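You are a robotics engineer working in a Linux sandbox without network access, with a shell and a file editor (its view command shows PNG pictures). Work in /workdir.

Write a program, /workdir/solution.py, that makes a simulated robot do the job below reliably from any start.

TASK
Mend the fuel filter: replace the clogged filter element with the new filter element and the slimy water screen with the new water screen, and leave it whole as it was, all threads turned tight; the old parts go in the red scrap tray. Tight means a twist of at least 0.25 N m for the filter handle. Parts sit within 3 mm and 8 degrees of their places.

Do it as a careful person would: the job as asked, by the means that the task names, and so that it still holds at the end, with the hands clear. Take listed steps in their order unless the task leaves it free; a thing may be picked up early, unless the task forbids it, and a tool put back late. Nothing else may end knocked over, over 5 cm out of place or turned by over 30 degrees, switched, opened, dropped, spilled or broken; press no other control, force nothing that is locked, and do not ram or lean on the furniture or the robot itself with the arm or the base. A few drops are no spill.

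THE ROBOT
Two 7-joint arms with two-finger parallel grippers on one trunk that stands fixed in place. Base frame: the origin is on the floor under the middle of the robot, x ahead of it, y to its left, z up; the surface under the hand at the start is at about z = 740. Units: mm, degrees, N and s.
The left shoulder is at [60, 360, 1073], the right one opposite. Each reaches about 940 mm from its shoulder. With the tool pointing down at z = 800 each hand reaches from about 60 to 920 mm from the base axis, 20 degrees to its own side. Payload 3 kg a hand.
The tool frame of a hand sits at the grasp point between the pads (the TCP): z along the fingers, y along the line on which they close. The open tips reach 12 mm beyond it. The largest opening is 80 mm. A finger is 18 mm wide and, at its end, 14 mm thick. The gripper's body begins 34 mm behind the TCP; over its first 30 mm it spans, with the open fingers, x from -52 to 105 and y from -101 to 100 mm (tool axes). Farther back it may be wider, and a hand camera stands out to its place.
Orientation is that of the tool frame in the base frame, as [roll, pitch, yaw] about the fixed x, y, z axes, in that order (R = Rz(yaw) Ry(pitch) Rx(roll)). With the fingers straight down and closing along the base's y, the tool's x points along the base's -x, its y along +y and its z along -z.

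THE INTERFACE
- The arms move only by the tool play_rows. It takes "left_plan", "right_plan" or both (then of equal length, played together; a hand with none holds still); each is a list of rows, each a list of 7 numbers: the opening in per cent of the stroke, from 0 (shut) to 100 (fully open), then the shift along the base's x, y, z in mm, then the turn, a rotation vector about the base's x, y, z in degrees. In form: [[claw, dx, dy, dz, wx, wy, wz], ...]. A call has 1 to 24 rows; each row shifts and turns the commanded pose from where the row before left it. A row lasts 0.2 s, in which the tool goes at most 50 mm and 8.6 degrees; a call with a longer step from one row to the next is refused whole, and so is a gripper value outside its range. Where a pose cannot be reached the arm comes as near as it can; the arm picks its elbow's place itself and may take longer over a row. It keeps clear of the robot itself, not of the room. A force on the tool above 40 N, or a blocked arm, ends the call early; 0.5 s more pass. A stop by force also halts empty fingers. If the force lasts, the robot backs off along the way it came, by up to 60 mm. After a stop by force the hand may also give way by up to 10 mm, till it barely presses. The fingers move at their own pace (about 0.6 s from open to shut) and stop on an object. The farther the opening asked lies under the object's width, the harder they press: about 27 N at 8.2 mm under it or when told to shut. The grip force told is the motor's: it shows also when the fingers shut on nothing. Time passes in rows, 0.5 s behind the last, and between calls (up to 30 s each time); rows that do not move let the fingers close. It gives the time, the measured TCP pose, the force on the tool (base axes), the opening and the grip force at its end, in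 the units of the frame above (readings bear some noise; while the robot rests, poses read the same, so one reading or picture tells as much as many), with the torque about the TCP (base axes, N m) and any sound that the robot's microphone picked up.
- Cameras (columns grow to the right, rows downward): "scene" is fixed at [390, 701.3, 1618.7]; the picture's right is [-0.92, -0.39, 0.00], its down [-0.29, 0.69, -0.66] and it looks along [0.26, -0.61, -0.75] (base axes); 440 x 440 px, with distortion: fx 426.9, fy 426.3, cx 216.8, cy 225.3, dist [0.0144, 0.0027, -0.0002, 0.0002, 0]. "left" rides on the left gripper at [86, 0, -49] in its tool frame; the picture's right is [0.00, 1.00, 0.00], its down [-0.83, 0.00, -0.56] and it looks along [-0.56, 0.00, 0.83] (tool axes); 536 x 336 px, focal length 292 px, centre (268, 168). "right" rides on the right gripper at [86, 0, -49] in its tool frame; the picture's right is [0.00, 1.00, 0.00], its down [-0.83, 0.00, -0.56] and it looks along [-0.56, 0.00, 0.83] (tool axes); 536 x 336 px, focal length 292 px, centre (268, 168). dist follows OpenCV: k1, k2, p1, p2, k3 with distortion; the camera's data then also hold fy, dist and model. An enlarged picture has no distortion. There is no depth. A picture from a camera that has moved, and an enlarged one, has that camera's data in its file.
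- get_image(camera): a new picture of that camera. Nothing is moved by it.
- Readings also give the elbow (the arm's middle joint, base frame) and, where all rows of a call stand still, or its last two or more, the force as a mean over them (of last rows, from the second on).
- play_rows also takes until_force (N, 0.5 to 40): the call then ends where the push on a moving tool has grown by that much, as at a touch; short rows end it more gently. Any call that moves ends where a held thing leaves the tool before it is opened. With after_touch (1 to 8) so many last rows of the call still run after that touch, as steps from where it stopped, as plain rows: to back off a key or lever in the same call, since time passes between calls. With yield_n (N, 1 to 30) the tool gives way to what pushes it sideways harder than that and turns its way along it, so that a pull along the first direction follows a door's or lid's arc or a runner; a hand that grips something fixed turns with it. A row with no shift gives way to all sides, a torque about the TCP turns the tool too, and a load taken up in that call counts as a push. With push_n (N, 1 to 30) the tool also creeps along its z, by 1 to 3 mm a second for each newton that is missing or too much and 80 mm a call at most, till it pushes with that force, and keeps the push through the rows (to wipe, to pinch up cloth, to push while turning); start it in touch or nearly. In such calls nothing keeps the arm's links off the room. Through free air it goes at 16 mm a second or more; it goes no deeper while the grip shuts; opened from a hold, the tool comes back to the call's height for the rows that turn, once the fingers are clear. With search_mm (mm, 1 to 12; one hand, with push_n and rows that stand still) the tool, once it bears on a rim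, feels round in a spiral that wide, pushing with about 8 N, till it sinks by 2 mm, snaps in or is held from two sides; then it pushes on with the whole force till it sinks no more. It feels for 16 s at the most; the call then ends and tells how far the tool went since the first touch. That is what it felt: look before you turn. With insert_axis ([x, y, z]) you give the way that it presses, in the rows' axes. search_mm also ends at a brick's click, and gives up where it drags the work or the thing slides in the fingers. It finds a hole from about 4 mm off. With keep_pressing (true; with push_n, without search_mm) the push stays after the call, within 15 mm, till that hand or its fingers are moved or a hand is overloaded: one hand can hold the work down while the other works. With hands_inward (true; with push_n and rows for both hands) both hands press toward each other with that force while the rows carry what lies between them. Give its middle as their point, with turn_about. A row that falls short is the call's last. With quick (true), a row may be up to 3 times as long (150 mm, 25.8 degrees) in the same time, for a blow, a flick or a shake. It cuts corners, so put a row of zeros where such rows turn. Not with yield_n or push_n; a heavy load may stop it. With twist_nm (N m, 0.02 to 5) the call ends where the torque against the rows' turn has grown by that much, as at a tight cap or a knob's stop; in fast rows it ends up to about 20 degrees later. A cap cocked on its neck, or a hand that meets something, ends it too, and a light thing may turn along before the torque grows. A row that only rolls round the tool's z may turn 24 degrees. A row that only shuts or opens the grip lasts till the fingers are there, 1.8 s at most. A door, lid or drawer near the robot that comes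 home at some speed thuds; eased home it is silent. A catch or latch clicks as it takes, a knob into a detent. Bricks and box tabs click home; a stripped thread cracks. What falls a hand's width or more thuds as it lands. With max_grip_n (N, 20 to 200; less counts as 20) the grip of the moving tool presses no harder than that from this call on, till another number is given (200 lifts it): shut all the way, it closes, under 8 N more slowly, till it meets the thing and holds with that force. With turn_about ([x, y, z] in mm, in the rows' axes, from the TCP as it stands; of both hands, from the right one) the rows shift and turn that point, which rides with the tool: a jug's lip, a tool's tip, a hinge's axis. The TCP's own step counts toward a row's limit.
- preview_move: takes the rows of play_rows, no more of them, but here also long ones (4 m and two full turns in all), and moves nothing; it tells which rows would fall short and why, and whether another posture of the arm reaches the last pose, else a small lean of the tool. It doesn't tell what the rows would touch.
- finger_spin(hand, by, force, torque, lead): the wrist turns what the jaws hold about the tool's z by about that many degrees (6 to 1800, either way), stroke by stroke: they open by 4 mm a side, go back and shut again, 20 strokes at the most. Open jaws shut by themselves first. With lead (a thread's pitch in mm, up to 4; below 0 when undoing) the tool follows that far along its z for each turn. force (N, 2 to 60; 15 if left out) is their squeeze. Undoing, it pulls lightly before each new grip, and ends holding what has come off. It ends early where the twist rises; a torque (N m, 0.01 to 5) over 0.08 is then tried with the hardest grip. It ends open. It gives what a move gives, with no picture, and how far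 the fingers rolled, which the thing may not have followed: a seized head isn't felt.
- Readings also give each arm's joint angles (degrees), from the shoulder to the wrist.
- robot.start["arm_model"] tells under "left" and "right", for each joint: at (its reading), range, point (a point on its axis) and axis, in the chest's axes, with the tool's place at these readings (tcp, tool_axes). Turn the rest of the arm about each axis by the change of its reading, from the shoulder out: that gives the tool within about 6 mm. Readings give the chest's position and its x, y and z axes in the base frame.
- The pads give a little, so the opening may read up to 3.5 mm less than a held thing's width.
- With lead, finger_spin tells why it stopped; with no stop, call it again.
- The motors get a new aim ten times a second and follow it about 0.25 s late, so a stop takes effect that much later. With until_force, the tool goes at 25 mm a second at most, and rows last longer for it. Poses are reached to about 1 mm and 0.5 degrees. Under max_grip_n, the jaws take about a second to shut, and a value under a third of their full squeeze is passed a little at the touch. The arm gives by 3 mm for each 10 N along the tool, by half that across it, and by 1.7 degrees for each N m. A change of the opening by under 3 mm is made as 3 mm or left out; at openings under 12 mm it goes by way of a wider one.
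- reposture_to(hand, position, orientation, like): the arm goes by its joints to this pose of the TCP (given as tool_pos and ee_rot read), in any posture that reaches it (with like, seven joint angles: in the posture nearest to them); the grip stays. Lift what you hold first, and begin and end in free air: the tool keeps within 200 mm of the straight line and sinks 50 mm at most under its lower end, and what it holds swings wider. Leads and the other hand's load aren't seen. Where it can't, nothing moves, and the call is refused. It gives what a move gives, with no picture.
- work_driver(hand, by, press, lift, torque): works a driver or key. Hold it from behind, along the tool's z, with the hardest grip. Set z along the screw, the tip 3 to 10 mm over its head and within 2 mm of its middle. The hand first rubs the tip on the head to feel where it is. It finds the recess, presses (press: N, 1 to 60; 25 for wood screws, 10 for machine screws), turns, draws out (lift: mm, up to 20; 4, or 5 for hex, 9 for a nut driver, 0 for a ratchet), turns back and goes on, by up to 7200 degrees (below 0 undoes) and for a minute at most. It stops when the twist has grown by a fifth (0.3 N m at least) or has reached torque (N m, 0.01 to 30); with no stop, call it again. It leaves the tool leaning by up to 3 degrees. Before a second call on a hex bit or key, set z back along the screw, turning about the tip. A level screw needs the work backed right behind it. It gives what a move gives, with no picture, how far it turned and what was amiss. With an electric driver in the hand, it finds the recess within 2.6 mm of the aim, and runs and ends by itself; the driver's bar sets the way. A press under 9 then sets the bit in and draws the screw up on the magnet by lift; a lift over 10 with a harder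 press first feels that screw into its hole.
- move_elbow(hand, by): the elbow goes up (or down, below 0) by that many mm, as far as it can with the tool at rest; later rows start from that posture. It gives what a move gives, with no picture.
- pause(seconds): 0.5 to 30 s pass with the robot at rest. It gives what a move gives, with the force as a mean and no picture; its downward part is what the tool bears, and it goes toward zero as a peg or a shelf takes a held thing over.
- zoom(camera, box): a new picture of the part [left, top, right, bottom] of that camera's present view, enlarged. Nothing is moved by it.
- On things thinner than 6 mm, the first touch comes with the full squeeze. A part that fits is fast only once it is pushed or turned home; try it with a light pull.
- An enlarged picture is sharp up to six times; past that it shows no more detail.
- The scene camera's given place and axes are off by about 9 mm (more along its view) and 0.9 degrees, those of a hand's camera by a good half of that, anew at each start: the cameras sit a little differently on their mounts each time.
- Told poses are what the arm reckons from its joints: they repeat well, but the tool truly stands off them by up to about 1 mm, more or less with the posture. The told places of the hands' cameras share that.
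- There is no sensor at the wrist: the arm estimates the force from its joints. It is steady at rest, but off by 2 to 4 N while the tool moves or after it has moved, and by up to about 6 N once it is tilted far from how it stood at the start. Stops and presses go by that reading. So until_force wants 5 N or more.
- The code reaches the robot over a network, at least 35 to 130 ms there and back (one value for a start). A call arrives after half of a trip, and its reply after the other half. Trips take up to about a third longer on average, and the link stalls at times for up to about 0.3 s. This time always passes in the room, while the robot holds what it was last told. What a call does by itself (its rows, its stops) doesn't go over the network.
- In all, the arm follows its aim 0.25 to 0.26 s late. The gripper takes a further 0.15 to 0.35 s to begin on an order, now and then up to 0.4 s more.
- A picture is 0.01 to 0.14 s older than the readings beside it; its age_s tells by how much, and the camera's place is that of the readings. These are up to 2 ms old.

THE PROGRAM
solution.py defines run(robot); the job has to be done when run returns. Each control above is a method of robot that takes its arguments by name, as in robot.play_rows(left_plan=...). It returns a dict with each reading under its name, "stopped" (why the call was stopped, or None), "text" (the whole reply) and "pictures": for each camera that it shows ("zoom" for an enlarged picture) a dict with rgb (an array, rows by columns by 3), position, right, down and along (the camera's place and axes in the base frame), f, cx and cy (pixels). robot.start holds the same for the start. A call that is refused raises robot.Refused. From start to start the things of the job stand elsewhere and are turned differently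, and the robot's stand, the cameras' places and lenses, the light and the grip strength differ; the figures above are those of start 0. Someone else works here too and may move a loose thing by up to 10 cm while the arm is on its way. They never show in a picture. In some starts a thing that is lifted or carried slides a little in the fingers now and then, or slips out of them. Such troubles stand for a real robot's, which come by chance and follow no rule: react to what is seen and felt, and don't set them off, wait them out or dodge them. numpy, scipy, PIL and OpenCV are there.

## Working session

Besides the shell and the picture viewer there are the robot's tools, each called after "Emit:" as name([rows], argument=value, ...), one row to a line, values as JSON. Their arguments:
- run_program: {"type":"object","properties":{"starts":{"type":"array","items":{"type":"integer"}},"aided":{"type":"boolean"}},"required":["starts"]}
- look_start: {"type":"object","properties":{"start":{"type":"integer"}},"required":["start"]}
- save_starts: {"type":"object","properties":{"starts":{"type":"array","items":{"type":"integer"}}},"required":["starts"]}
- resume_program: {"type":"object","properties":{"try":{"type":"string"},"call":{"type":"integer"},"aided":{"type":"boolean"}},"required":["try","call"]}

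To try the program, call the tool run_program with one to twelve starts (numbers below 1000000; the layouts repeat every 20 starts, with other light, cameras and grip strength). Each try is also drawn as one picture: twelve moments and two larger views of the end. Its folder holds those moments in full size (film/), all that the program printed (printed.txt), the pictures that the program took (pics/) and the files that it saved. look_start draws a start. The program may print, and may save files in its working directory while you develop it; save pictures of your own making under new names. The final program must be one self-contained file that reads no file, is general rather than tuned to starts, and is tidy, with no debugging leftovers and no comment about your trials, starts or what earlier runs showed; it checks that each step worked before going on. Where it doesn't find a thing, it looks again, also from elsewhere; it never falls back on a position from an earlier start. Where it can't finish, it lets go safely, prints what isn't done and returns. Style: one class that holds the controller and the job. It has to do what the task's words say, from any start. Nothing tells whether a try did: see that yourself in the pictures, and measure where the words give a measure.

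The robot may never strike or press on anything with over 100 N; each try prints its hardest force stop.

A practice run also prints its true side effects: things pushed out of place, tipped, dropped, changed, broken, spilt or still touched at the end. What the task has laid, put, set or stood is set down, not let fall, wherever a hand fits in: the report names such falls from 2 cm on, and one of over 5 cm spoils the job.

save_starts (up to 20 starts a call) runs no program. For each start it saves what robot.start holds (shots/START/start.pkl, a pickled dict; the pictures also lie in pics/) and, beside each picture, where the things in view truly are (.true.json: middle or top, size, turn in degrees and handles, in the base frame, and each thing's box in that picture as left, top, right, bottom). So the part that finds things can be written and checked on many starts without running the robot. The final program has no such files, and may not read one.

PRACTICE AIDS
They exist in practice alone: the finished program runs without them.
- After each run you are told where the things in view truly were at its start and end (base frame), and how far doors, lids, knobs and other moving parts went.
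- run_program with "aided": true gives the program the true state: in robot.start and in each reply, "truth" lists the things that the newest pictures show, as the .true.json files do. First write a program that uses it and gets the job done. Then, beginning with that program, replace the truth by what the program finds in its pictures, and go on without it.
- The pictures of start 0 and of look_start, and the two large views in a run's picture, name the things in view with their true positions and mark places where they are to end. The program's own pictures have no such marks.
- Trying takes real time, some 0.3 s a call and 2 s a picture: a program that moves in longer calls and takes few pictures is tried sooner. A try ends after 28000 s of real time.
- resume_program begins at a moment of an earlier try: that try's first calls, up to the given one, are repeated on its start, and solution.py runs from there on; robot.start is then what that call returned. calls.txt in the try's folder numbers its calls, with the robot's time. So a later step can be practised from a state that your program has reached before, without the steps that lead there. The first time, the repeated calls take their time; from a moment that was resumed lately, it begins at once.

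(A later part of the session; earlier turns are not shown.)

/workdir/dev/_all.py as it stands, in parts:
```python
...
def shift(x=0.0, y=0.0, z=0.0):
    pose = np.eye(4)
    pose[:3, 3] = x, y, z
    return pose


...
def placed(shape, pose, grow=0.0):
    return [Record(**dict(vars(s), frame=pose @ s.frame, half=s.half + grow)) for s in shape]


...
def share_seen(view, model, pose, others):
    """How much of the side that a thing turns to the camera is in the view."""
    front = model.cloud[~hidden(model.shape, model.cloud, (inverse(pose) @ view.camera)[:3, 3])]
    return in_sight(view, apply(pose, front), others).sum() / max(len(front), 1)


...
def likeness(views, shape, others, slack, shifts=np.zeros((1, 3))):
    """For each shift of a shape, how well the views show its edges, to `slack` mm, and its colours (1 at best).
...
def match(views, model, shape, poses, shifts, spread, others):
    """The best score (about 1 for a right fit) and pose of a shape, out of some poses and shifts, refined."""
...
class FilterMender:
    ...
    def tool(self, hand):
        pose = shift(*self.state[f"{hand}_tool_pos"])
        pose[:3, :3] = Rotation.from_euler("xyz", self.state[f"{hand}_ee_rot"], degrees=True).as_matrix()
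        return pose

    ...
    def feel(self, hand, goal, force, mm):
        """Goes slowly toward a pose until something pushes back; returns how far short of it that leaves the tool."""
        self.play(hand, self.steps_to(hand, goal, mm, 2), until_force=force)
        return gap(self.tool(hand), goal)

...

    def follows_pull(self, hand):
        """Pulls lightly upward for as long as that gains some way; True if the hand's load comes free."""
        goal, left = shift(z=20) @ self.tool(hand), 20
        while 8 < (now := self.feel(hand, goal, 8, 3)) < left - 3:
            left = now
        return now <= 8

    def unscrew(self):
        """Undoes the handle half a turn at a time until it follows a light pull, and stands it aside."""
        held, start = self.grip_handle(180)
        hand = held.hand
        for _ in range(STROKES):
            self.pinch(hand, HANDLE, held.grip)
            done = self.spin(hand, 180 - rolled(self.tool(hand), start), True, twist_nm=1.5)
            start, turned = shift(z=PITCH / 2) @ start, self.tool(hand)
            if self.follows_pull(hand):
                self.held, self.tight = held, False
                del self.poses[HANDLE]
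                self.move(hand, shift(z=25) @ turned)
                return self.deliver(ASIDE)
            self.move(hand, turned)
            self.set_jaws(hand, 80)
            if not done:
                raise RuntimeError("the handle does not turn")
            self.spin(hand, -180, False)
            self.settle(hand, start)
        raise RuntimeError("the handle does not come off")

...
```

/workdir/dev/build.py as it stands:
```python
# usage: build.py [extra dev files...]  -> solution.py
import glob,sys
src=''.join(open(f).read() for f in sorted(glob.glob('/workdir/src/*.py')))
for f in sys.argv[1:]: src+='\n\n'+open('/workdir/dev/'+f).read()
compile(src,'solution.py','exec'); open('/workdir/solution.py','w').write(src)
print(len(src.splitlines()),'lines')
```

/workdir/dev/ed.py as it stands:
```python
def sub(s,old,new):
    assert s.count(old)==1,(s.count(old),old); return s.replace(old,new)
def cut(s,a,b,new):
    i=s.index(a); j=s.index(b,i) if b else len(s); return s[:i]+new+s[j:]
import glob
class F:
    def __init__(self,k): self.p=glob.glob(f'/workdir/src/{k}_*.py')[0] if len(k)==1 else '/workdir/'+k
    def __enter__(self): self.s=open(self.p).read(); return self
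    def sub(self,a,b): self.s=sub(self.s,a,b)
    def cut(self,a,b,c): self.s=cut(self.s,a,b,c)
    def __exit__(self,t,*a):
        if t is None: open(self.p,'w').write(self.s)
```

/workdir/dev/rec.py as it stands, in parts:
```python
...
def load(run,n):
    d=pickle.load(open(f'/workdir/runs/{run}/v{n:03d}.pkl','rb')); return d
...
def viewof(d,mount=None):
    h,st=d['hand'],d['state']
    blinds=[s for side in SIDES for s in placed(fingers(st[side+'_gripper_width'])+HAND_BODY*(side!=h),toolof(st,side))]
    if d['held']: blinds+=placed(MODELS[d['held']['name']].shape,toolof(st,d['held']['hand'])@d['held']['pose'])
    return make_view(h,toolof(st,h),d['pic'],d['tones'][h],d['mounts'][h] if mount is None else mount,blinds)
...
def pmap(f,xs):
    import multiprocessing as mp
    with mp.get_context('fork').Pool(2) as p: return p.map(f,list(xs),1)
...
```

Emit:
resume_program(try="025_start101", call=221, aided=true)

```text
start 101: the program ran to its end; ended at 340 s after 41 calls; force stops 0; side effects: fs handle is still touched; picture: runs/035_start101/film.png
truly, at the start (base frame, mm): new water screen middle [776.0, -162.0, 752.0], turned 116.0 degrees; new filter element middle [563.0, -84.0, 768.0], turned 113.0 degrees; spring plate middle [740.0, 10.0, 871.0], turned -90.0 degrees; filter cover middle [740.0, 10.0, 841.0], turned -90.0 degrees; filter handle middle [740.0, 10.0, 915.0], turned -90.0 degrees; clogged filter element middle [740.0, 10.0, 834.0], turned -90.0 degrees; slimy water screen middle [740.0, 10.0, 794.0], turned -90.0 degrees; red scrap tray top [737.0, 263.0, 744.0], turned -85.0 degrees; scrap tray middle [737.0, 263.0, 757.0], turned -85.0 degrees
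truly, at the end (base frame, mm): new water screen middle [776.0, -162.0, 752.0], turned 116.0 degrees; new filter element middle [563.0, -84.0, 768.0], turned 113.0 degrees; spring plate middle [740.0, 10.0, 871.0], turned -90.0 degrees; filter cover middle [740.0, 10.0, 841.0], turned -90.0 degrees; filter handle middle [740.0, 11.0, 942.0], turned 41.0 degrees; clogged filter element middle [740.0, 10.0, 834.0], turned -90.0 degrees; slimy water screen middle [740.0, 10.0, 794.0], turned -90.0 degrees; red scrap tray top [737.0, 263.0, 744.0], turned -85.0 degrees; leaflet middle [952.0, 214.0, 873.0], turned -86.0 degrees; scrap tray middle [737.0, 263.0, 757.0], turned -85.0 degrees
 102.0)
pull 312.2 [740.1, 10.6, 925.8] 140.6 [-1.8, -2.0, 2.0] 0.05 21.6 stopped in row 3 (right hand): the force on the tool changed  
pic 312.2 [740.1, 10.6, 925.8] 140.6 [-1.8, -2.0, 2.0] 0.05 21.6   ([740.0, 10.0, 921.0], 114.0)
pull 314.2 [739.9, 10.2, 946.3] 140.5 [-1.4, -0.5, 0.0] -0.02 21.8   
pic 314.2 [739.9, 10.2, 946.3] 140.5 [-1.4, -0.5, 0.0] -0.02 21.8   ([740.0, 10.0, 942.0], 114.0)
back 315.3 [739.8, 10.2, 946.1] 100.8 [-0.2, -1.0, 0.3] -0.01 21.8   
down 317.8 [740.1, 10.5, 925.8] 100.5 [-1.1, -1.3, 5.8] -0.07 21.6   
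open 319.6 [740.1, 10.6, 925.8] 100.5 [0.2, -0.2, 2.8] -0.06 80.1   
shut 321.0 [740.1, 10.6, 925.9] 100.5 [0.1, -0.3, 2.9] -0.07 21.6   
pic 321.0 [740.1, 10.6, 925.9] 100.5 [0.1, -0.3, 2.9] -0.07 21.6   ([740.0, 10.0, 921.0], 74.0)
spin 322.1 [740.0, 10.2, 925.2] 113.8 [-0.9, -0.7, 2.2] -1.21 27.0 stopped in row 3 (right hand): the torque grew by the amount  
pic 322.1 [740.0, 10.2, 925.2] 113.8 [-0.9, -0.7, 2.2] -1.21 27.0   ([740.0, 10.0, 921.0], 74.0)
pull 323.4 [740.0, 10.3, 925.2] 113.9 [-1.6, 0.1, 1.2] -0.03 21.6 stopped in row 3 (right hand): the force on the tool changed  
pic 323.4 [740.0, 10.3, 925.2] 113.9 [-1.6, 0.1, 1.2] -0.03 21.6   ([740.0, 10.0, 921.0], 89.0)
pull 325.4 [739.7, 10.4, 945.5] 113.8 [-1.1, 0.5, -0.8] -0.05 21.6   
pic 325.4 [739.7, 10.4, 945.5] 113.8 [-1.1, 0.5, -0.8] -0.05 21.6   ([740.0, 10.0, 941.0], 89.0)
back 327.1 [739.6, 10.8, 945.8] 74.2 [-0.8, 0.2, -0.1] 0.02 21.6   
down 329.8 [739.9, 10.4, 925.2] 73.7 [0.0, -0.5, 1.9] 0.01 21.6 stopped in row 10 (right hand): the force on the tool change  
open 331.4 [739.9, 10.4, 925.2] 73.7 [-0.3, -0.5, 1.8] 0.0 80.1   
shut 332.9 [739.9, 10.4, 925.2] 73.7 [0.0, -0.7, 1.8] 0.01 21.8   
pic 332.9 [739.9, 10.4, 925.2] 73.7 [0.0, -0.7, 1.8] 0.01 21.8   ([740.0, 10.0, 921.0], 49.0)
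spin 334.1 [739.6, 10.3, 925.1] 87.2 [0.7, -1.3, 1.9] -0.88 26.5 stopped in row 3 (right hand): the torque grew by the amount  
pic 334.1 [739.6, 10.3, 925.1] 87.2 [0.7, -1.3, 1.9] -0.88 26.5   ([740.0, 10.0, 921.0], 49.0)
pull 335.4 [739.6, 10.3, 925.1] 87.3 [-1.1, -1.5, 2.3] -0.03 21.8 stopped in row 3 (right hand): the force on the tool changed  
pic 335.4 [739.6, 10.3, 925.1] 87.3 [-1.1, -1.5, 2.3] -0.03 21.8   ([740.0, 10.0, 921.0], 61.0)
pull 337.4 [739.6, 10.5, 945.6] 87.2 [-1.0, -0.3, -1.7] -0.03 21.8   
pic 337.4 [739.6, 10.5, 945.6] 87.2 [-1.0, -0.3, -1.7] -0.03 21.8   ([740.0, 11.0, 941.0], 61.0)
back 339.8 [739.2, 11.1, 945.5] 67.4 [-1.2, -1.8, 0.8] 0.0 21.8
```

```bash
cd /workdir && cat > dev/t2.py <<'E'
exec(open('/workdir/dev/ed.py').read())
with F('e') as f:
    f.cut('    def follows_pull(','    def unscrew(','''    def follows_pull(self, hand):
        """Pulls lightly upward, twice and then for as long as that gains some way; True if the load comes free."""
        goal, left = shift(z=20) @ self.tool(hand), np.inf
        while 8 < (now := self.feel(hand, goal, 8, 3)) < left - 2:
            left = now
        return now <= 8

''')
E
python dev/t2.py; python dev/build.py
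show(){ grep -v 'post shift' runs/025_start$1/log.txt | cut -c1-190 | grep -v '^  rec.*s=0\.[0-3]' | grep -B$3 -A$4 "$2"; echo =======; }
show 100 'spring plate has moved' 8 22; show 99 'missed the spring' 10 10; show 96 'not where it was' 6 8; show 94 'not where it was' 6 8; grep 'spring plate' runs/025_start96/log.txt | cut -c1-150 | grep -v 's=0\.[0-3]'
```

```text
1630 lines
   [373] t=572 right z=[739.9, 10.2, 942.6] F=[-1.3, 1.0, 0.4] Tz=-0.13 w=54.7 {'until_force': 7} stopped in row 14 (right hand): the force on the tool changed by as mu 
   [374] t=585 right z=[738.7, 10.3, 863.7] F=[-7.7, -3.8, 3.5] Tz=-0.06 w=54.7 {'push_n': 10, 'search_mm': 7, 'insert_axis': [0, 0, -1]}  
   [376] t=587 right z=[738.5, 9.3, 852.7] F=[-0.2, -0.9, 2.4] Tz=0.03 w=54.7 {'until_force': 7} stopped in row 6 (right hand): the force on the tool changed by as muc 
  release new filter element [738.5   9.3 852.7] [-0.2, -0.9, 2.4]
  rec v84 new filter element n=1 s=1.16 at [739.8   9.7 834.1] err [-0.2 -0.3  0.1  0.3]
[384] t=598 plan spring plate -> post cpu=0.1 None
[386] t=602 plan spring plate -> table cpu=1.3 ('right', 1.5, 180, 165, [36.0, -38.0, -21.0, 140.0, -13.0, 77.0, 37.0], array([545.7, -71.5, 759.6]))
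  rec v87 spring plate n=1 s=0.79 at [ 497.3 -272.6  734.4] err [  2.3   0.4 -14.8 174.1]
MISHAP RuntimeError: the spring plate has moved [388]
[393] t=609 plan spring plate -> post cpu=0.1 None
[393] t=609 plan spring plate -> table cpu=0.8 None
MISHAP RuntimeError: neither hand can take the spring plate [393]
  rec v90 spring plate n=1 s=1.21 at [ 494.2 -273.4  748.8] err [-0.8 -0.4 -0.   0. ]
[396] t=616 plan spring plate -> post cpu=0.3 ('right', 20, 0, -165, [18.0, -36.0, -7.0, 140.0, -4.0, 75.0, -2.0], array([739.9,  10. , 881.8]))
  rec v91 spring plate n=1 s=1.08 at [ 496.3 -272.8  748.8] err [ 1.3  0.2 -0.   0. ]
  pinch spring plate 24.8 27.8 [-0.3, 0.9, 0.6]
  release spring plate [740.   10.  883.3] [1.7, -2.0, 6.1]
  rec v93 spring plate n=1 s=0.61 at [740.1   9.9 867.5] err [ 1.1 -0.1 -3.3  0.1]
[422] t=655 plan filter cover -> post cpu=1.9 ('left', 117.5, 0, -15, [11.0, -35.0, -1.0, 140.0, -1.0, 75.0, -185.0], array([739.8,  10. , 899.3]))
  rec v96 filter cover n=1 s=0.96 at [ 439.9 -109.9  799.2] err [-0.1  0.1  0.5  0. ]
  pinch filter cover 31.7 27.5 [-0.4, 1.0, 0.9]
   preview: left hand would fall short: row 2, 3, 4 (row 2: joint 7 at its end (1 is at the shoulder); short by 143.0 mm and 65.0 degrees; another posture of the arm reaches the last pose)
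   [440] t=689 left z=[738.9, 10.1, 898.7] F=[0.6, -0.4, 2.2] Tz=-0.03 w=31.7 {'until_force': 7} stopped in row 12 (left hand): the force on the tool changed by as muc 
  release filter cover [738.9  10.1 898.7] [0.6, -0.4, 2.2]
  rec v98 filter cover n=1 s=0.92 at [738.6  10.5 842.4] err [-0.4  0.5  1.8  0.4]
[450] t=701 plan filter handle -> post cpu=0.2 ('left', 18, 0, 78, [-25.0, -40.0, 27.0, 139.0, 18.0, 78.0, -110.0], array([739.8,  10. , 918.8]))
  rec v101 filter handle n=1 s=1.11 at [457.8 106.5 753.7] err [-1.2  0.5 -0.   0. ]
   [467] t=724 left z=[740.0, 11.1, 923.8] F=[3.9, -0.9, -1.2] Tz=0.0 w=22.0 {'until_force': 7} stopped in row 10 (left hand): the force on the tool changed by as muc 
  release filter handle [740.   11.1 923.8] [3.9, -0.9, -1.2]
  rec v103 filter handle n=1 s=1.13 at [739.1  10.9 919.5] err [-0.9  0.9 -1.3  0.2]
[477] t=739 plan filter handle -> None cpu=0.2 ('left', 18, 0, -105, [37.0, -38.0, -22.0, 140.0, -14.0, 77.0, 98.0], [])
=======
  release new filter element [689.6 -38.6 851.8] [1.1, 0.5, 1.6]
  rec v231 new filter element n=1 s=1.07 at [688.5 -38.  834.3] err [-1.5  1.   0.3  0.7]
  rec v235 filter handle n=2 s=0.63 at [579.3 -93.6 751.4] err [-0.7  3.4  0.4 -1.3]
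  rec v237 filter handle n=2 s=0.69 at [579.3 -93.7 750.7] err [-0.7  3.3 -0.3 -0. ]
  rec v239 filter handle n=2 s=0.61 at [579.2 -93.5 752.4] err [-0.8  3.5  1.4  8. ]
[541] t=742 plan spring plate -> post cpu=0.1 None
[543] t=759 plan spring plate -> table cpu=1.5 ('right', 1.5, 180, -180, [-23.0, -40.0, 26.0, 140.0, 16.0, 78.0, -6.0], array([ 485.9, -370. ,  759.6]))
  rec v250 spring plate n=1 s=0.83 at [ 550.4 -105.5  742.3] err [  3.4   4.5 -14.7 140.3]
   [547] t=767 right z=[550.7, -105.2, 752.6] F=[1.2, 1.2, 1.7] Tz=0.14 w=62.0 {'until_force': 9} stopped in row 12 (right hand): the force on the tool changed by as mu 
  pinch spring plate 62.0 0.0 [0.9, 1.2, 0.6]
MISHAP RuntimeError: the fingers missed the spring plate [549]
  rec v254 filter handle n=2 s=0.75 at [578.5 -94.4 750. ] err [-1.5  2.6 -1.  -3.2]
  rec v256 filter handle n=2 s=0.66 at [579.3 -93.8 750.7] err [-0.7  3.2 -0.3 -0. ]
  rec v264 spring plate n=2 s=0.99 at [519.7 -74.5 748.8] err [-2.3  2.5 -0.   0. ]
[568] t=792 plan spring plate -> post cpu=0.5 ('right', 20, -10, -60, [-32.0, -43.0, 32.0, 138.0, 29.0, 88.0, -132.0], array([689.6, -38.9, 882.1]))
  rec v265 spring plate n=1 s=1.16 at [520.8 -74.3 748.7] err [-1.2  2.7 -0.1  0. ]
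  pinch spring plate 24.8 43.1 [-0.1, 1.0, 1.5]
   [587] t=818 right z=[689.1, -37.6, 881.7] F=[-0.6, 3.6, 3.2] Tz=0.22 w=24.8 {'until_force': 7} stopped in row 4 (right hand): the force on the tool changed by as muc 
  release spring plate [689.1 -37.6 881.7] [-0.6, 3.6, 3.2]
  rec v267 spring plate n=1 s=1.07 at [689.6 -38.3 871.3] err [-1.4  1.7  0.5  0.1]
  rec v271 filter handle n=2 s=0.78 at [579.3 -93.4 750.2] err [-0.7  3.6 -0.8  2.8]
=======
  rec v124 new filter element n=1 s=1.24 at [ 622.5 -159.7  767.9] err [ 0.5 -1.7 -0.1  0. ]
  pinch new filter element 55.4 28.7 [-1.3, -1.4, -1.5]
  release new filter element [640.4   9.6 852.4] [-1.9, -4.9, 3.6]
  rec v126 new filter element n=1 s=1.00 at [640.4   9.4 833.5] err [ 0.4 -1.6 -0.5  0.1]
[411] t=648 plan spring plate -> post cpu=0.1 None
[413] t=653 plan spring plate -> table cpu=1.4 ('right', 1.5, 100, 180, [64.0, -50.0, -43.0, 140.0, -42.0, 70.0, 41.0], array([435. , -81.3, 760.8]))
MISHAP RuntimeError: the spring plate is not where it was expected [415]
  rec v137 spring plate n=2 s=1.06 at [435.9  16.3 748.8] err [-3.1 -0.7  0.   0. ]
[428] t=674 plan spring plate -> post cpu=0.5 ('left', 20, 0, -45, [41.0, -40.0, -25.0, 140.0, -16.0, 78.0, -200.0], array([639.1,   9.9, 882.2]))
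  rec v138 spring plate n=1 s=1.18 at [436.5  18.1 748.8] err [-2.5  1.1  0.   0. ]
  pinch spring plate 24.8 29.3 [-0.4, -0.1, 0.3]
   [444] t=698 left z=[638.9, 11.3, 882.7] F=[-1.4, -0.6, -0.7] Tz=0.17 w=24.8 {'until_force': 7} stopped in row 4 (left hand): the force on the tool changed by as much 
  release spring plate [638.9  11.3 882.7] [-1.4, -0.6, -0.7]
  rec v140 spring plate n=1 s=1.30 at [637.8   9.7 871.9] err [-2.2 -0.3  1.1  0. ]
[454] t=712 plan filter cover -> post cpu=0.4 ('right', 117.5, 0, -165, [-28.0, -42.0, 29.0, 139.0, 19.0, 79.0, -24.0], array([639.1,   9.9, 899.7]))
=======
   [474] t=737 right z=[789.9, 60.7, 803.2] F=[-1.3, 3.1, 9.8] Tz=-0.61 w=52.5 {'push_n': 10, 'search_mm': 7, 'insert_axis': [0, 0, -1]}  
  release new water screen [789.9  60.7 803.2] [3.8, 4.3, 8.0]
  rec v223 new water screen n=1 s=1.12 at [790.2  60.5 796.3] err [-0.8 -0.5  2.3  0.3]
  rec v226 clogged filter element n=1 s=0.77 at [742.8 306.4 769.8] err [ 2.8  2.4 -2.2 -0.6]
  rec v227 clogged filter element n=1 s=0.46 at [737.5 291.7 772. ] err [ -2.5 -12.3  -0.   -0. ]
[495] t=770 plan new filter element -> post cpu=0.5 ('left', 46, 50, -71, [-6.0, -35.0, 17.0, 139.0, 62.0, 63.0, 93.0], array([790.9,  60.1, 852.1]))
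MISHAP RuntimeError: the new filter element is not where it was expected [497]
  rec v238 clogged filter element n=1 s=0.78 at [741.3 306.1 771.5] err [ 1.3  2.1 -0.5 -0. ]
  rec v241 clogged filter element n=1 s=0.46 at [736.3 290.1 772. ] err [ -3.7 -13.9  -0.    0. ]
  rec v242 clogged filter element n=1 s=0.61 at [738.  299.5 777.6] err [-2.  -4.5  5.6 13.9]
  rec v244 clogged filter element n=2 s=0.96 at [555.4  26.  767.9] err [-184.6 -278.    -4.1  -90. ]
  rec v248 new filter element n=2 s=1.20 at [555.4  25.6 767.9] err [ 0.4 -0.4 -0.1  0. ]
[515] t=804 plan new filter element -> post cpu=0.4 ('left', 46, 50, -71, [-6.0, -35.0, 16.0, 139.0, 62.0, 61.0, 94.0], array([790.9,  60.1, 852.1]))
  rec v249 new filter element n=1 s=1.17 at [555.1  25.1 767.9] err [ 0.1 -0.9 -0.1  0. ]
  pinch new filter element 55.0 39.9 [-2.2, -0.5, 1.6]
=======
[169] t=285 plan spring plate -> table cpu=1.1 ('left', 20, 0, -15, [35.0, -38.0, -21.0, 140.0, -13.0, 77.0, -173.0], array([440.,  20., 760.]))
  rec v41 spring plate n=1 s=1.43 at [638.3   9.7 872.6] err [-1.7 -0.3  1.8  0. ]
  pinch spring plate 24.8 28.6 [-1.1, -1.0, 0.3]
  release spring plate [440.3  19.8 760.4] [-1.7, -0.9, -0.7]
  rec v42 spring plate n=1 s=1.42 at [438.9  19.9 748.8] err [-3.1 -0.1 -0.   0. ]
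  rec v54 spring plate n=2 s=0.81 at [438.1  17.1 748.8] err [-1.9 -0.9 -0.   0. ]
  rec v56 spring plate n=2 s=0.91 at [567.   10.9 755.1] err [126.8  -7.1   6.  116. ]
[411] t=648 plan spring plate -> post cpu=0.1 None
[413] t=653 plan spring plate -> table cpu=1.4 ('right', 1.5, 100, 180, [64.0, -50.0, -43.0, 140.0, -42.0, 70.0, 41.0], array([435. , -81.3, 760.8]))
MISHAP RuntimeError: the spring plate is not where it was expected [415]
  rec v137 spring plate n=2 s=1.06 at [435.9  16.3 748.8] err [-3.1 -0.7  0.   0. ]
[428] t=674 plan spring plate -> post cpu=0.5 ('left', 20, 0, -45, [41.0, -40.0, -25.0, 140.0, -16.0, 78.0, -200.0], array([639.1,   9.9, 882.2]))
  rec v138 spring plate n=1 s=1.18 at [436.5  18.1 748.8] err [-2.5  1.1  0.   0. ]
  pinch spring plate 24.8 29.3 [-0.4, -0.1, 0.3]
  release spring plate [638.9  11.3 882.7] [-1.4, -0.6, -0.7]
  rec v140 spring plate n=1 s=1.30 at [637.8   9.7 871.9] err [-2.2 -0.3  1.1  0. ]
```

```bash
cd /workdir && export OMP_NUM_THREADS=1 OPENBLAS_NUM_THREADS=1 && cat > dev/t.py <<'E'
exec(open('/workdir/dev/rec.py').read())
import re,collections
TW={OLD_ELEMENT:NEW_ELEMENT,NEW_ELEMENT:OLD_ELEMENT,OLD_SCREEN:NEW_SCREEN,NEW_SCREEN:OLD_SCREEN}
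def one(run):
    out=[]
    for l in open(f'runs/{run}/log.txt'):
        m=re.match(r'  rec v(\d+) (.*?) n=(\d) s=(\S+) at \[(.*?)\] err \[(.*?)\]',l)
        if not m or m[2] not in TW or float(m[4])<.5: continue
        e=np.array(m[6].split(),float); at=np.array(m[5].split(),float); name=m[2]
        if np.abs(e[:3]).max()>6: continue
        d=load(run,int(m[1])); 
        if (d['truth'][name].get('tilt') or 0)%180>3 : continue
        v=viewof(d); pose=shift(*at)@shift(*-MODELS[name].middle)
        others=[s for n,p in d['poses'].items() if n!=name for s in placed(MODELS[n].shape,p)]
        if share_seen(v,MODELS[name],pose,others)<.25: continue
        a,b=(likeness([v],placed(MODELS[n].shape,pose),others,1)[0] for n in (name,TW[name]))
        out.append((name,b/max(a,1e-6),run,int(m[1]),at.round()))
    return out
runs=sorted(r.split('/')[-1] for r in glob.glob('runs/02[1245]_*'))
R=sum(pmap(one,runs),[])
np.set_printoptions(precision=2)
for n in TW:
    r=sorted((x for x in R if x[0]==n),key=lambda x:-x[1]); print(n,len(r),np.percentile([x[1] for x in r],[0,10,50,90,99,100]))
    for x in r[:4]: print('   ',f'{x[1]:.2f}',*x[2:])
E
python dev/t.py
```

```text
clogged filter element 128 [0.34 0.4  0.48 0.68 0.78 0.95]
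    0.95 024_start89 72 [740. -90. 833.]
    0.79 022_start71 154 [692. -40. 832.]
    0.78 022_start66 58 [641. -40. 831.]
    0.77 024_start85 53 [639.  10. 834.]
new filter element 148 [0.57 0.79 0.86 0.91 1.02 1.03]
    1.03 025_start92 76 [640.  10. 834.]
    1.03 025_start98 65 [640.   9. 835.]
    1.01 025_start95 205 [641.  10. 837.]
    1.01 024_start80 166 [740.   9. 835.]
slimy water screen 138 [0.24 0.25 0.35 0.68 0.81 0.88]
    0.88 025_start100 69 [630. 308. 756.]
    0.81 024_start78 62 [665. 310. 756.]
    0.80 021_start63 46 [519. 266. 756.]
    0.79 024_start81 60 [734. 292. 756.]
new water screen 183 [0.58 0.74 0.84 1.11 1.36 1.38]
    1.38 025_start91 17 [ 763. -210.  752.]
    1.38 024_start81 22 [ 774. -162.  752.]
    1.35 024_start81 20 [ 774. -162.  752.]
    1.32 021_start67 17 [ 649. -260.  752.]
```

```bash
cd /workdir && ls && wc -l src/*.py solution.py && ls runs | tail -5
```

```text
dev
pics
runs
shots
solution.py
src
start0
   219 src/a_geometry.py
   141 src/b_models.py
   315 src/c_vision.py
   157 src/d_arms.py
   798 src/e_job.py
  1630 solution.py
  3260 total
031_start95
032_start101
033_start101
034_start101
035_start101
```

```bash
cd /workdir && cat src/a_geometry.py src/b_models.py
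```

```text
"""Mends the fuel filter: a new water screen and a new element go in, the old ones go to the scrap tray.

Every thing is a small model of boxes and cylinders.  The models are fitted to the edges in the hand
cameras' pictures, and the same models keep the planned moves clear of the things.  Units are mm,
degrees and N; a pose is a 4 x 4 matrix.
"""
import contextlib
import functools
import itertools
from types import SimpleNamespace as Record

import cv2
import numpy as np
from scipy.ndimage import map_coordinates
from scipy.spatial.transform import Rotation


# ---------------------------------------------------------------------------------------------- poses

def shift(x=0.0, y=0.0, z=0.0):
    pose = np.eye(4)
    pose[:3, 3] = x, y, z
    return pose


def motion(step):
    """The pose of a six-vector: a shift and a rotation vector."""
    pose = shift(*step[:3])
    pose[:3, :3] = cv2.Rodrigues(np.radians(np.array(step[3:], float)))[0]
    return pose


def turn(x=0.0, y=0.0, z=0.0):
    return motion([0, 0, 0, x, y, z])


def apply(pose, points):
    return points @ np.swapaxes(pose[..., :3, :3], -1, -2) + pose[..., None, :3, 3]


def inverse(pose):
    return np.linalg.inv(pose)


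def difference(start, end):
    """The shift and the rotation vector, both in base axes, that lead from one pose to another."""
    spin = Rotation.from_matrix(end[..., :3, :3] @ np.swapaxes(start[..., :3, :3], -1, -2))
    return np.concatenate([end[..., :3, 3] - start[..., :3, 3], spin.as_rotvec(degrees=True)], -1)


def moved(pose, step):
    """The pose after a shift and a turn about its own origin, both in base axes."""
    result = turn(*step[3:]) @ pose
    result[:3, 3] = pose[:3, 3] + step[:3]
    return result


def at_height(pose, z):
    return shift(z=z - pose[2, 3]) @ pose


def between(start, end, mm, degrees):
    """Poses along the straight way from start to end, no farther apart than given."""
    step = difference(start, end)
    count = int(np.ceil(max(np.linalg.norm(step[:3]) / mm, np.linalg.norm(step[3:]) / degrees, 1e-3)))
    return [moved(start, step * (i + 1) / count) for i in range(count)]


def along(way, mm, degrees):
    """Poses from a way's first to its last, no farther apart than given."""
    return np.array([way[0]] + [pose for leg in itertools.pairwise(way) for pose in between(*leg, mm, degrees)])


def gap(first, second):
    return np.linalg.norm(first[:3, 3] - second[:3, 3])


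def apart(first, second):
    """How much two poses differ, in mm and degrees alike."""
    return np.linalg.norm(difference(first, second))


def tilt_of(pose):
    return np.degrees(np.arccos(np.clip(pose[2, 2], -1, 1)))


def rolled(start, end):
    """How far a pose is turned about the z axis of another, between -90 and 270 degrees."""
    x, y, _ = start[:3, :3].T @ end[:3, 0]
    return (np.degrees(np.arctan2(y, x)) + 90) % 360 - 90


def lattice(step, x=0.0, y=0.0, z=0.0):
    """Points a step apart round the origin, out to the given distances."""
    lines = [step * np.arange(-(reach // step), reach // step + 1) for reach in (x, y, z)]
    return np.stack(np.meshgrid(*lines, indexing="ij"), -1).reshape(-1, 3)


def best_apart(points, costs, spacing, count):
    """The indices of the cheapest points that keep some way from each other."""
    chosen, costs = [], np.array(costs, float)
    while len(chosen) < count and np.isfinite(costs).any():
        chosen.append(np.argmin(costs))
        costs[np.linalg.norm(points - points[chosen[-1]], axis=1) < spacing] = np.inf
    return chosen


# --------------------------------------------------------------------------------------------- solids

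def box(x, y, z, frame=np.eye(4), colour=None, drawn=True, opaque=True, rounded=False, bore=0):
    """A solid between three pairs of bounds.  Its edges are looked for in pictures if it is `drawn`."""
    low, high = np.transpose([x, y, z]).astype(float)
    solid = Record(frame=np.eye(4), half=(high - low) / 2, rounded=rounded, bore=bore, colour=colour, drawn=drawn,
                   opaque=opaque)
    solid.marks = skin([solid], solid.half.max() / 2.5)
    solid.frame = frame @ shift(*(low + high) / 2)
    return solid


def cylinder(radius, z, frame=np.eye(4), **looks):
    return box((-radius, radius), (-radius, radius), z, frame, rounded=True, **looks)


def placed(shape, pose, grow=0.0):
    return [Record(**dict(vars(s), frame=pose @ s.frame, half=s.half + grow)) for s in shape]


def distance(solid, points):
    """Signed distance of points from a solid."""
    local = np.abs((points - solid.frame[:3, 3]) @ solid.frame[:3, :3])
    if solid.rounded:
        out = np.stack([np.hypot(local[..., 0], local[..., 1]), local[..., 2]], -1) - solid.half[1:]
    else:
        out = local - solid.half
    return np.linalg.norm(np.maximum(out, 0), axis=-1) + np.minimum(out.max(-1), 0)


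def skin(shape, step):
    """Points on the surface of a shape, about a step apart."""
    clouds = []
    for solid in shape:
        x, y, z = (np.linspace(-h, h, int(2 * h / step) + 2) for h in solid.half)
        if solid.rounded:
            angles = np.linspace(0, 2 * np.pi, int(2 * np.pi * x[-1] / step) + 6, endpoint=False)
            circle = np.c_[np.cos(angles), np.sin(angles)]
            levels = [(x[-1], level) for level in z] + list(itertools.product(x[:-1][x[:-1] >= solid.bore], z[[0, -1]]))
            points = np.vstack([np.c_[circle * r, np.full(len(circle), level)] for r, level in levels])
        else:
            points = np.stack(np.meshgrid(x, y, z), -1).reshape(-1, 3)
            points = points[np.isclose(np.abs(points), solid.half).any(1)]
        clouds.append(apply(solid.frame, points))
    return np.vstack(clouds)


def collides(cloud, poses, solids):
    """For each pose, whether it brings a point of the cloud into one of the solids."""
    points = apply(np.asarray(poses), cloud)
    low, high = points.min(1), points.max(1)
    hit = np.zeros(len(points), bool)
    for solid in solids:
        middle, reach = solid.frame[:3, 3], np.abs(solid.frame[:3, :3]) @ solid.half
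        near = np.flatnonzero(~hit & (low < middle + reach).all(1) & (high > middle - reach).all(1))
        which, point = np.nonzero(np.abs(points[near, :, 2] - middle[2]) < reach[2])
        hit[near[which[distance(solid, points[near[which], point]) < 0]]] = True
    return hit


def hidden(shape, points, eye, grow=-0.3):
    """Which points cannot be seen from the eye because the shape is in the way."""
    result = np.zeros(len(points), bool)
    for solid in shape:
        half = solid.half + grow
        if not solid.opaque or half.min() <= 0:
            continue
        start = (points - solid.frame[:3, 3]) @ solid.frame[:3, :3]
        way = (eye - points) @ solid.frame[:3, :3] + 1e-9
        ends = np.sort([(-half - start) / way, (half - start) / way], 0)
        enter, leave = np.maximum(ends[0].max(1), 0), np.minimum(ends[1].min(1), 1)
        if solid.rounded:
            speed = (way[:, :2] ** 2).sum(1)
            middle = -(start[:, :2] * way[:, :2]).sum(1) / speed
            width = np.sqrt(np.maximum(middle ** 2 - ((start[:, :2] ** 2).sum(1) - half[0] ** 2) / speed, 0))
            enter, leave = np.maximum(enter, middle - width), np.minimum(leave, middle + width)
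            widest = np.max([np.hypot(*(start + share[:, None] * way)[:, :2].T) for share in (enter, leave)], 0)
            leave[widest < solid.bore - grow] = 0
        result |= enter < leave
    return result


def outline(shape, eye, step):
    """Points on the rims, corners and flanks of a shape that the eye sees, their lines' directions and solids."""
    points, ways, owners = [], [], []
    for index, solid in enumerate(shape):
        if not solid.drawn:
            continue
        half, lines, local = solid.half, [], []
        if solid.rounded:
            for radius, z in itertools.product({half[0], solid.bore} - {0}, {-half[2], half[2]}):
                angles = np.linspace(0, 2 * np.pi, int(2 * np.pi * radius / step) + 4, endpoint=False)
                circle = np.c_[np.cos(angles), np.sin(angles), 0 * angles]
                local.append((circle * radius + [0, 0, z], circle[:, [1, 0, 2]] * [-1, 1, 0]))
            x, y, _ = (eye - solid.frame[:3, 3]) @ solid.frame[:3, :3]
            if np.hypot(x, y) > half[0]:
                flanks = np.arctan2(y, x) + np.array([-1, 1]) * np.arccos(half[0] / np.hypot(x, y))
                lines = [(half * [np.cos(a), np.sin(a), 0], 2) for a in flanks]
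        else:
            lines = [(half * np.roll([0, a, b], axis), axis) for axis in range(3) for a in (-1, 1) for b in (-1, 1)]
        for middle, axis in lines:
            count = int(2 * half[axis] / step)
            way = np.tile(np.eye(3)[axis], (count, 1))
            local.append((middle + way * (np.arange(count)[:, None] - (count - 1) / 2) * step, way))
        points += [apply(solid.frame, p) for p, _ in local]
        ways += [w @ solid.frame[:3, :3].T for _, w in local]
        owners += [index] * sum(len(p) for p, _ in local)
    points, ways = np.vstack(points), np.vstack(ways)
    seen = ~hidden(shape, points, eye)
    return points[seen], ways[seen], np.array(owners)[seen]


# --------------------------------------------------------------------------------------------- models

SIDES = {"left": 1, "right": -1}
TABLE_HEIGHT = 740.0
POST_TOP = 174.0
TRAY_FLOOR = 4.0
REACH = 1020.0
PITCH = 1.5
THREAD_LENGTH = 6.5
ALL_ROUND = range(0, 360, 15)
RIGHTING = (0, 20, -20, 35, 45, 60, 70, -35, -45, -60)
TOPPLING = (90, 110, -110, 120, -120, 135, -135, 155, -155)
LEANING = (15, 35, 70, 105)

FILTER, TRAY, LEAFLET = "filter", "scrap tray", "leaflet"
HANDLE, COVER, SPRING = "filter handle", "filter cover", "spring plate"
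OLD_ELEMENT, NEW_ELEMENT = "clogged filter element", "new filter element"
OLD_SCREEN, NEW_SCREEN = "slimy water screen", "new water screen"
POST, ASIDE = "post", "table"


def grips(level, width, leans, azimuths=ALL_ROUND, offset=np.eye(4)):
    """Ways to pinch a part at a level of its axis, the best first.  A positive lean raises the camera."""
    return [Record(level=level, width=width, lean=lean, azimuths=azimuths, offset=offset) for lean in leans]


def end_grips(length, azimuths=ALL_ROUND):
    """Ways to pinch a lying part by its two ends."""
    return grips(length / 2, length, (90, -90), azimuths, turn(z=90))


def thing(shape, good, grain=8, tilts=(0,), wobble=20, period=0, headings=(), seat=None, seat_lean=None, usual=(),
          spare=()):
    """A model with its origin under its middle.

    It is sought in steps of `grain`, and a right fit reaches a likeness of about `good`.  It can rest at the
    `tilts`, to which it falls back from `wobble` degrees off.  It looks the same after a turn by `period` (0 if
    it is round), and it is turned any way unless `headings` are given.  On the post it sits at `seat`, where the
    hand may have to lean by `seat_lean`.  It is taken with the `usual` grips, or else with the `spare` ones.
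    """
    cloud = skin(shape, grain)
    return Record(shape=shape, cloud=cloud, middle=np.array([0, 0, cloud[:, 2].max() / 2]), good=good, grain=grain,
                  size=np.linalg.norm(np.ptp(cloud, axis=0)), tilts=tilts, wobble=wobble, period=period,
                  headings=headings, seat=seat, seat_lean=seat_lean, usual=list(usual), spare=list(spare))


def element(cap, paper):
    shape = [cylinder(28, (0, 2), colour=cap, bore=7), cylinder(27.5, (2, 54), colour=paper, bore=7),
             cylinder(28, (54, 56), colour=cap, bore=7)]
    return thing(shape, 0.65, tilts=(0, 90), seat=66, usual=grips(46, 55, (50, 55, 60, 65)),
                 spare=grips(46, 55, RIGHTING) + grips(28, 55, TOPPLING[:3]) + end_grips(56))


def screen(colour, leans):
    shape = [cylinder(27, (0, 24), colour=colour, bore=7)]
    return thing(shape, 0.65, tilts=(0, 90), wobble=30, seat=42, seat_lean=70, usual=grips(21, 53, leans),
                 spare=grips(17, 53, RIGHTING) + grips(12, 53, TOPPLING[:3]) + end_grips(24))


PIPE, DRAIN = shift(z=24) @ turn(x=90), shift(z=18) @ turn(y=90)
MODELS = {
    FILTER: thing([box((-54.5, 54.5), (-66, 66), (0, 6.5), colour="dark"), cylinder(43, (6.5, 49)),
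                   cylinder(37, (49, 49)), cylinder(6, (49, 160)), cylinder(4.8, (160, POST_TOP)),
                   cylinder(11, (-66, 66), PIPE, drawn=False), cylinder(8, (66, 77), PIPE, colour="red"),
                   cylinder(8, (-77, -66), PIPE, colour="red"), cylinder(9, (-57, 57), DRAIN, drawn=False),
                   box((-51, 51), (-62, 62), (6.5, 13), drawn=False, opaque=False)], 0.4, grain=12, period=180),
    TRAY: thing([box((-95, 95), (-65, 65), (0, TRAY_FLOOR), colour="red")]
                + [box((-100, 100), y, (0, 35), colour="red") for y in ((-70, -65), (65, 70))]
                + [box(x, (-70, 70), (0, 35), colour="red") for x in ((-100, -95), (95, 100))],
                0.45, grain=20, period=180),
    LEAFLET: thing([box((0, 3), (-210, 210), (0, 297), shift(x=-96) @ turn(y=27), colour="foreign"),
                    box((-20, 96), (-210, 210), (0, 140), drawn=False)],
                   0.75, grain=30, period=360, headings=range(-40, 41, 10)),
    HANDLE: thing([cylinder(10.7, (0, 27.5), colour="yellow"),
                   cylinder(5, (-29.5, 29.5), shift(z=22) @ turn(y=90), colour="yellow")],
                  0.55, grain=6, tilts=(0, 90, 180), period=180, seat=161, usual=grips(18, 22, (0,), (0, 180)),
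                  spare=grips(22, 60, RIGHTING + TOPPLING, (90, 270)) + end_grips(27.5, (90, 270))
                  + grips(1, 22, (135, -135), (90, 270))),
    COVER: thing([cylinder(36, (0, 12), colour="dark", bore=32.3), cylinder(35.6, (11, 99), opaque=False),
                  cylinder(14.6, (100, 118.3), colour="dark", bore=6.7)],
                 0.5, tilts=(0, 90, 180), seat=42, usual=grips(117.5, 32, (0,)) + grips(118.5, 32, (-10, 10)),
                 spare=grips(114, 32, RIGHTING[1:]) + grips(55, 71, (90, -90), offset=shift(z=-6))
                 + grips(10, 71, TOPPLING[3:])),
    SPRING: thing([cylinder(20, (0, 2.5), colour="steel", bore=6.5),
                   cylinder(12.2, (2.5, 17.6), colour="steel", bore=10.8)],
                  0.5, grain=6, tilts=(0, 116, 180), seat=122, usual=grips(20, 25, (0, -10, 10)), wobble=45,
                  spare=grips(19, 25, RIGHTING[1:4]) + grips(1.5, 40, (-70, -80, 100, 0, 180) + TOPPLING)),
    OLD_ELEMENT: element("dark", "dark"),
    NEW_ELEMENT: element("white", "foreign"),
    OLD_SCREEN: screen("dark", (25, 30)),
    NEW_SCREEN: screen("yellow", (50, 45, 65)),
}
WRIST = 207.0
LENS = shift(86, 0, -49) @ turn(y=-34)
HAND_BODY = [box((-22, 22), (-102, 102), (-45, -34)), box((-32, 32), (-102, 102), (-100, -45)),
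             box((-52, -32), (-15, 15), (-85, -45)), box((32, 92), (-8, 8), (-95, -68)),
             box((-12, 12), (-12, 12), (-30, -6), LENS), box((-28, 28), (-90, 90), (-150, -100)),
             cylinder(48, (-WRIST - 82, -100))]
PAD_FACES = [box((8.9, 9), y, (-6, 9.1), colour="dark") for y in ((-49.3, -40), (40, 49.3))]


def fingers(opening):
    return [box((-x, x), (opening / 2, opening / 2 + thickness), z, turn(z=side))
            for x, thickness, z in ((9, 14, (-8, 12)), (10.5, 26, (-34, -8))) for side in (0, 180)]


@functools.cache
def hand_cloud(opening):
    return np.vstack([skin(HAND_BODY, 10), skin(fingers(opening), 6)])


def opening_for(grip):
    return min(80, grip.width + 22)


def middle_of(model, pose):
    return pose[:3, :3] @ model.middle + pose[:3, 3]


def resting(model, attitude, spot):
    """The pose of a thing that is turned as given, with its middle over the spot and its foot on it."""
    x, y, _ = middle_of(model, attitude)
    return shift(*spot) @ shift(-x, -y, -apply(attitude, model.cloud)[:, 2].min()) @ attitude


def nearest_alike(model, pose, other):
    """Of the poses in which a thing looks as it does in `pose`, the one that is turned most like the other."""
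    angle = rolled(pose, other)
    return pose @ turn(z=model.period * round(angle / model.period) if model.period else angle)


def attitudes(model, step, tilts=None):
    """The ways in which a thing can rest, a step apart.  One with two like ends lies with its top to the robot."""
    results = []
    for tilt in tilts or model.tilts:
        first = 180 if tilt == 90 and 180 not in model.tilts else 0
        headings = model.headings or range(first, 360 if tilt % 180 else model.period or 1, step)
        results += [turn(z=heading) @ turn(x=tilt) for heading in headings]
    return results
```

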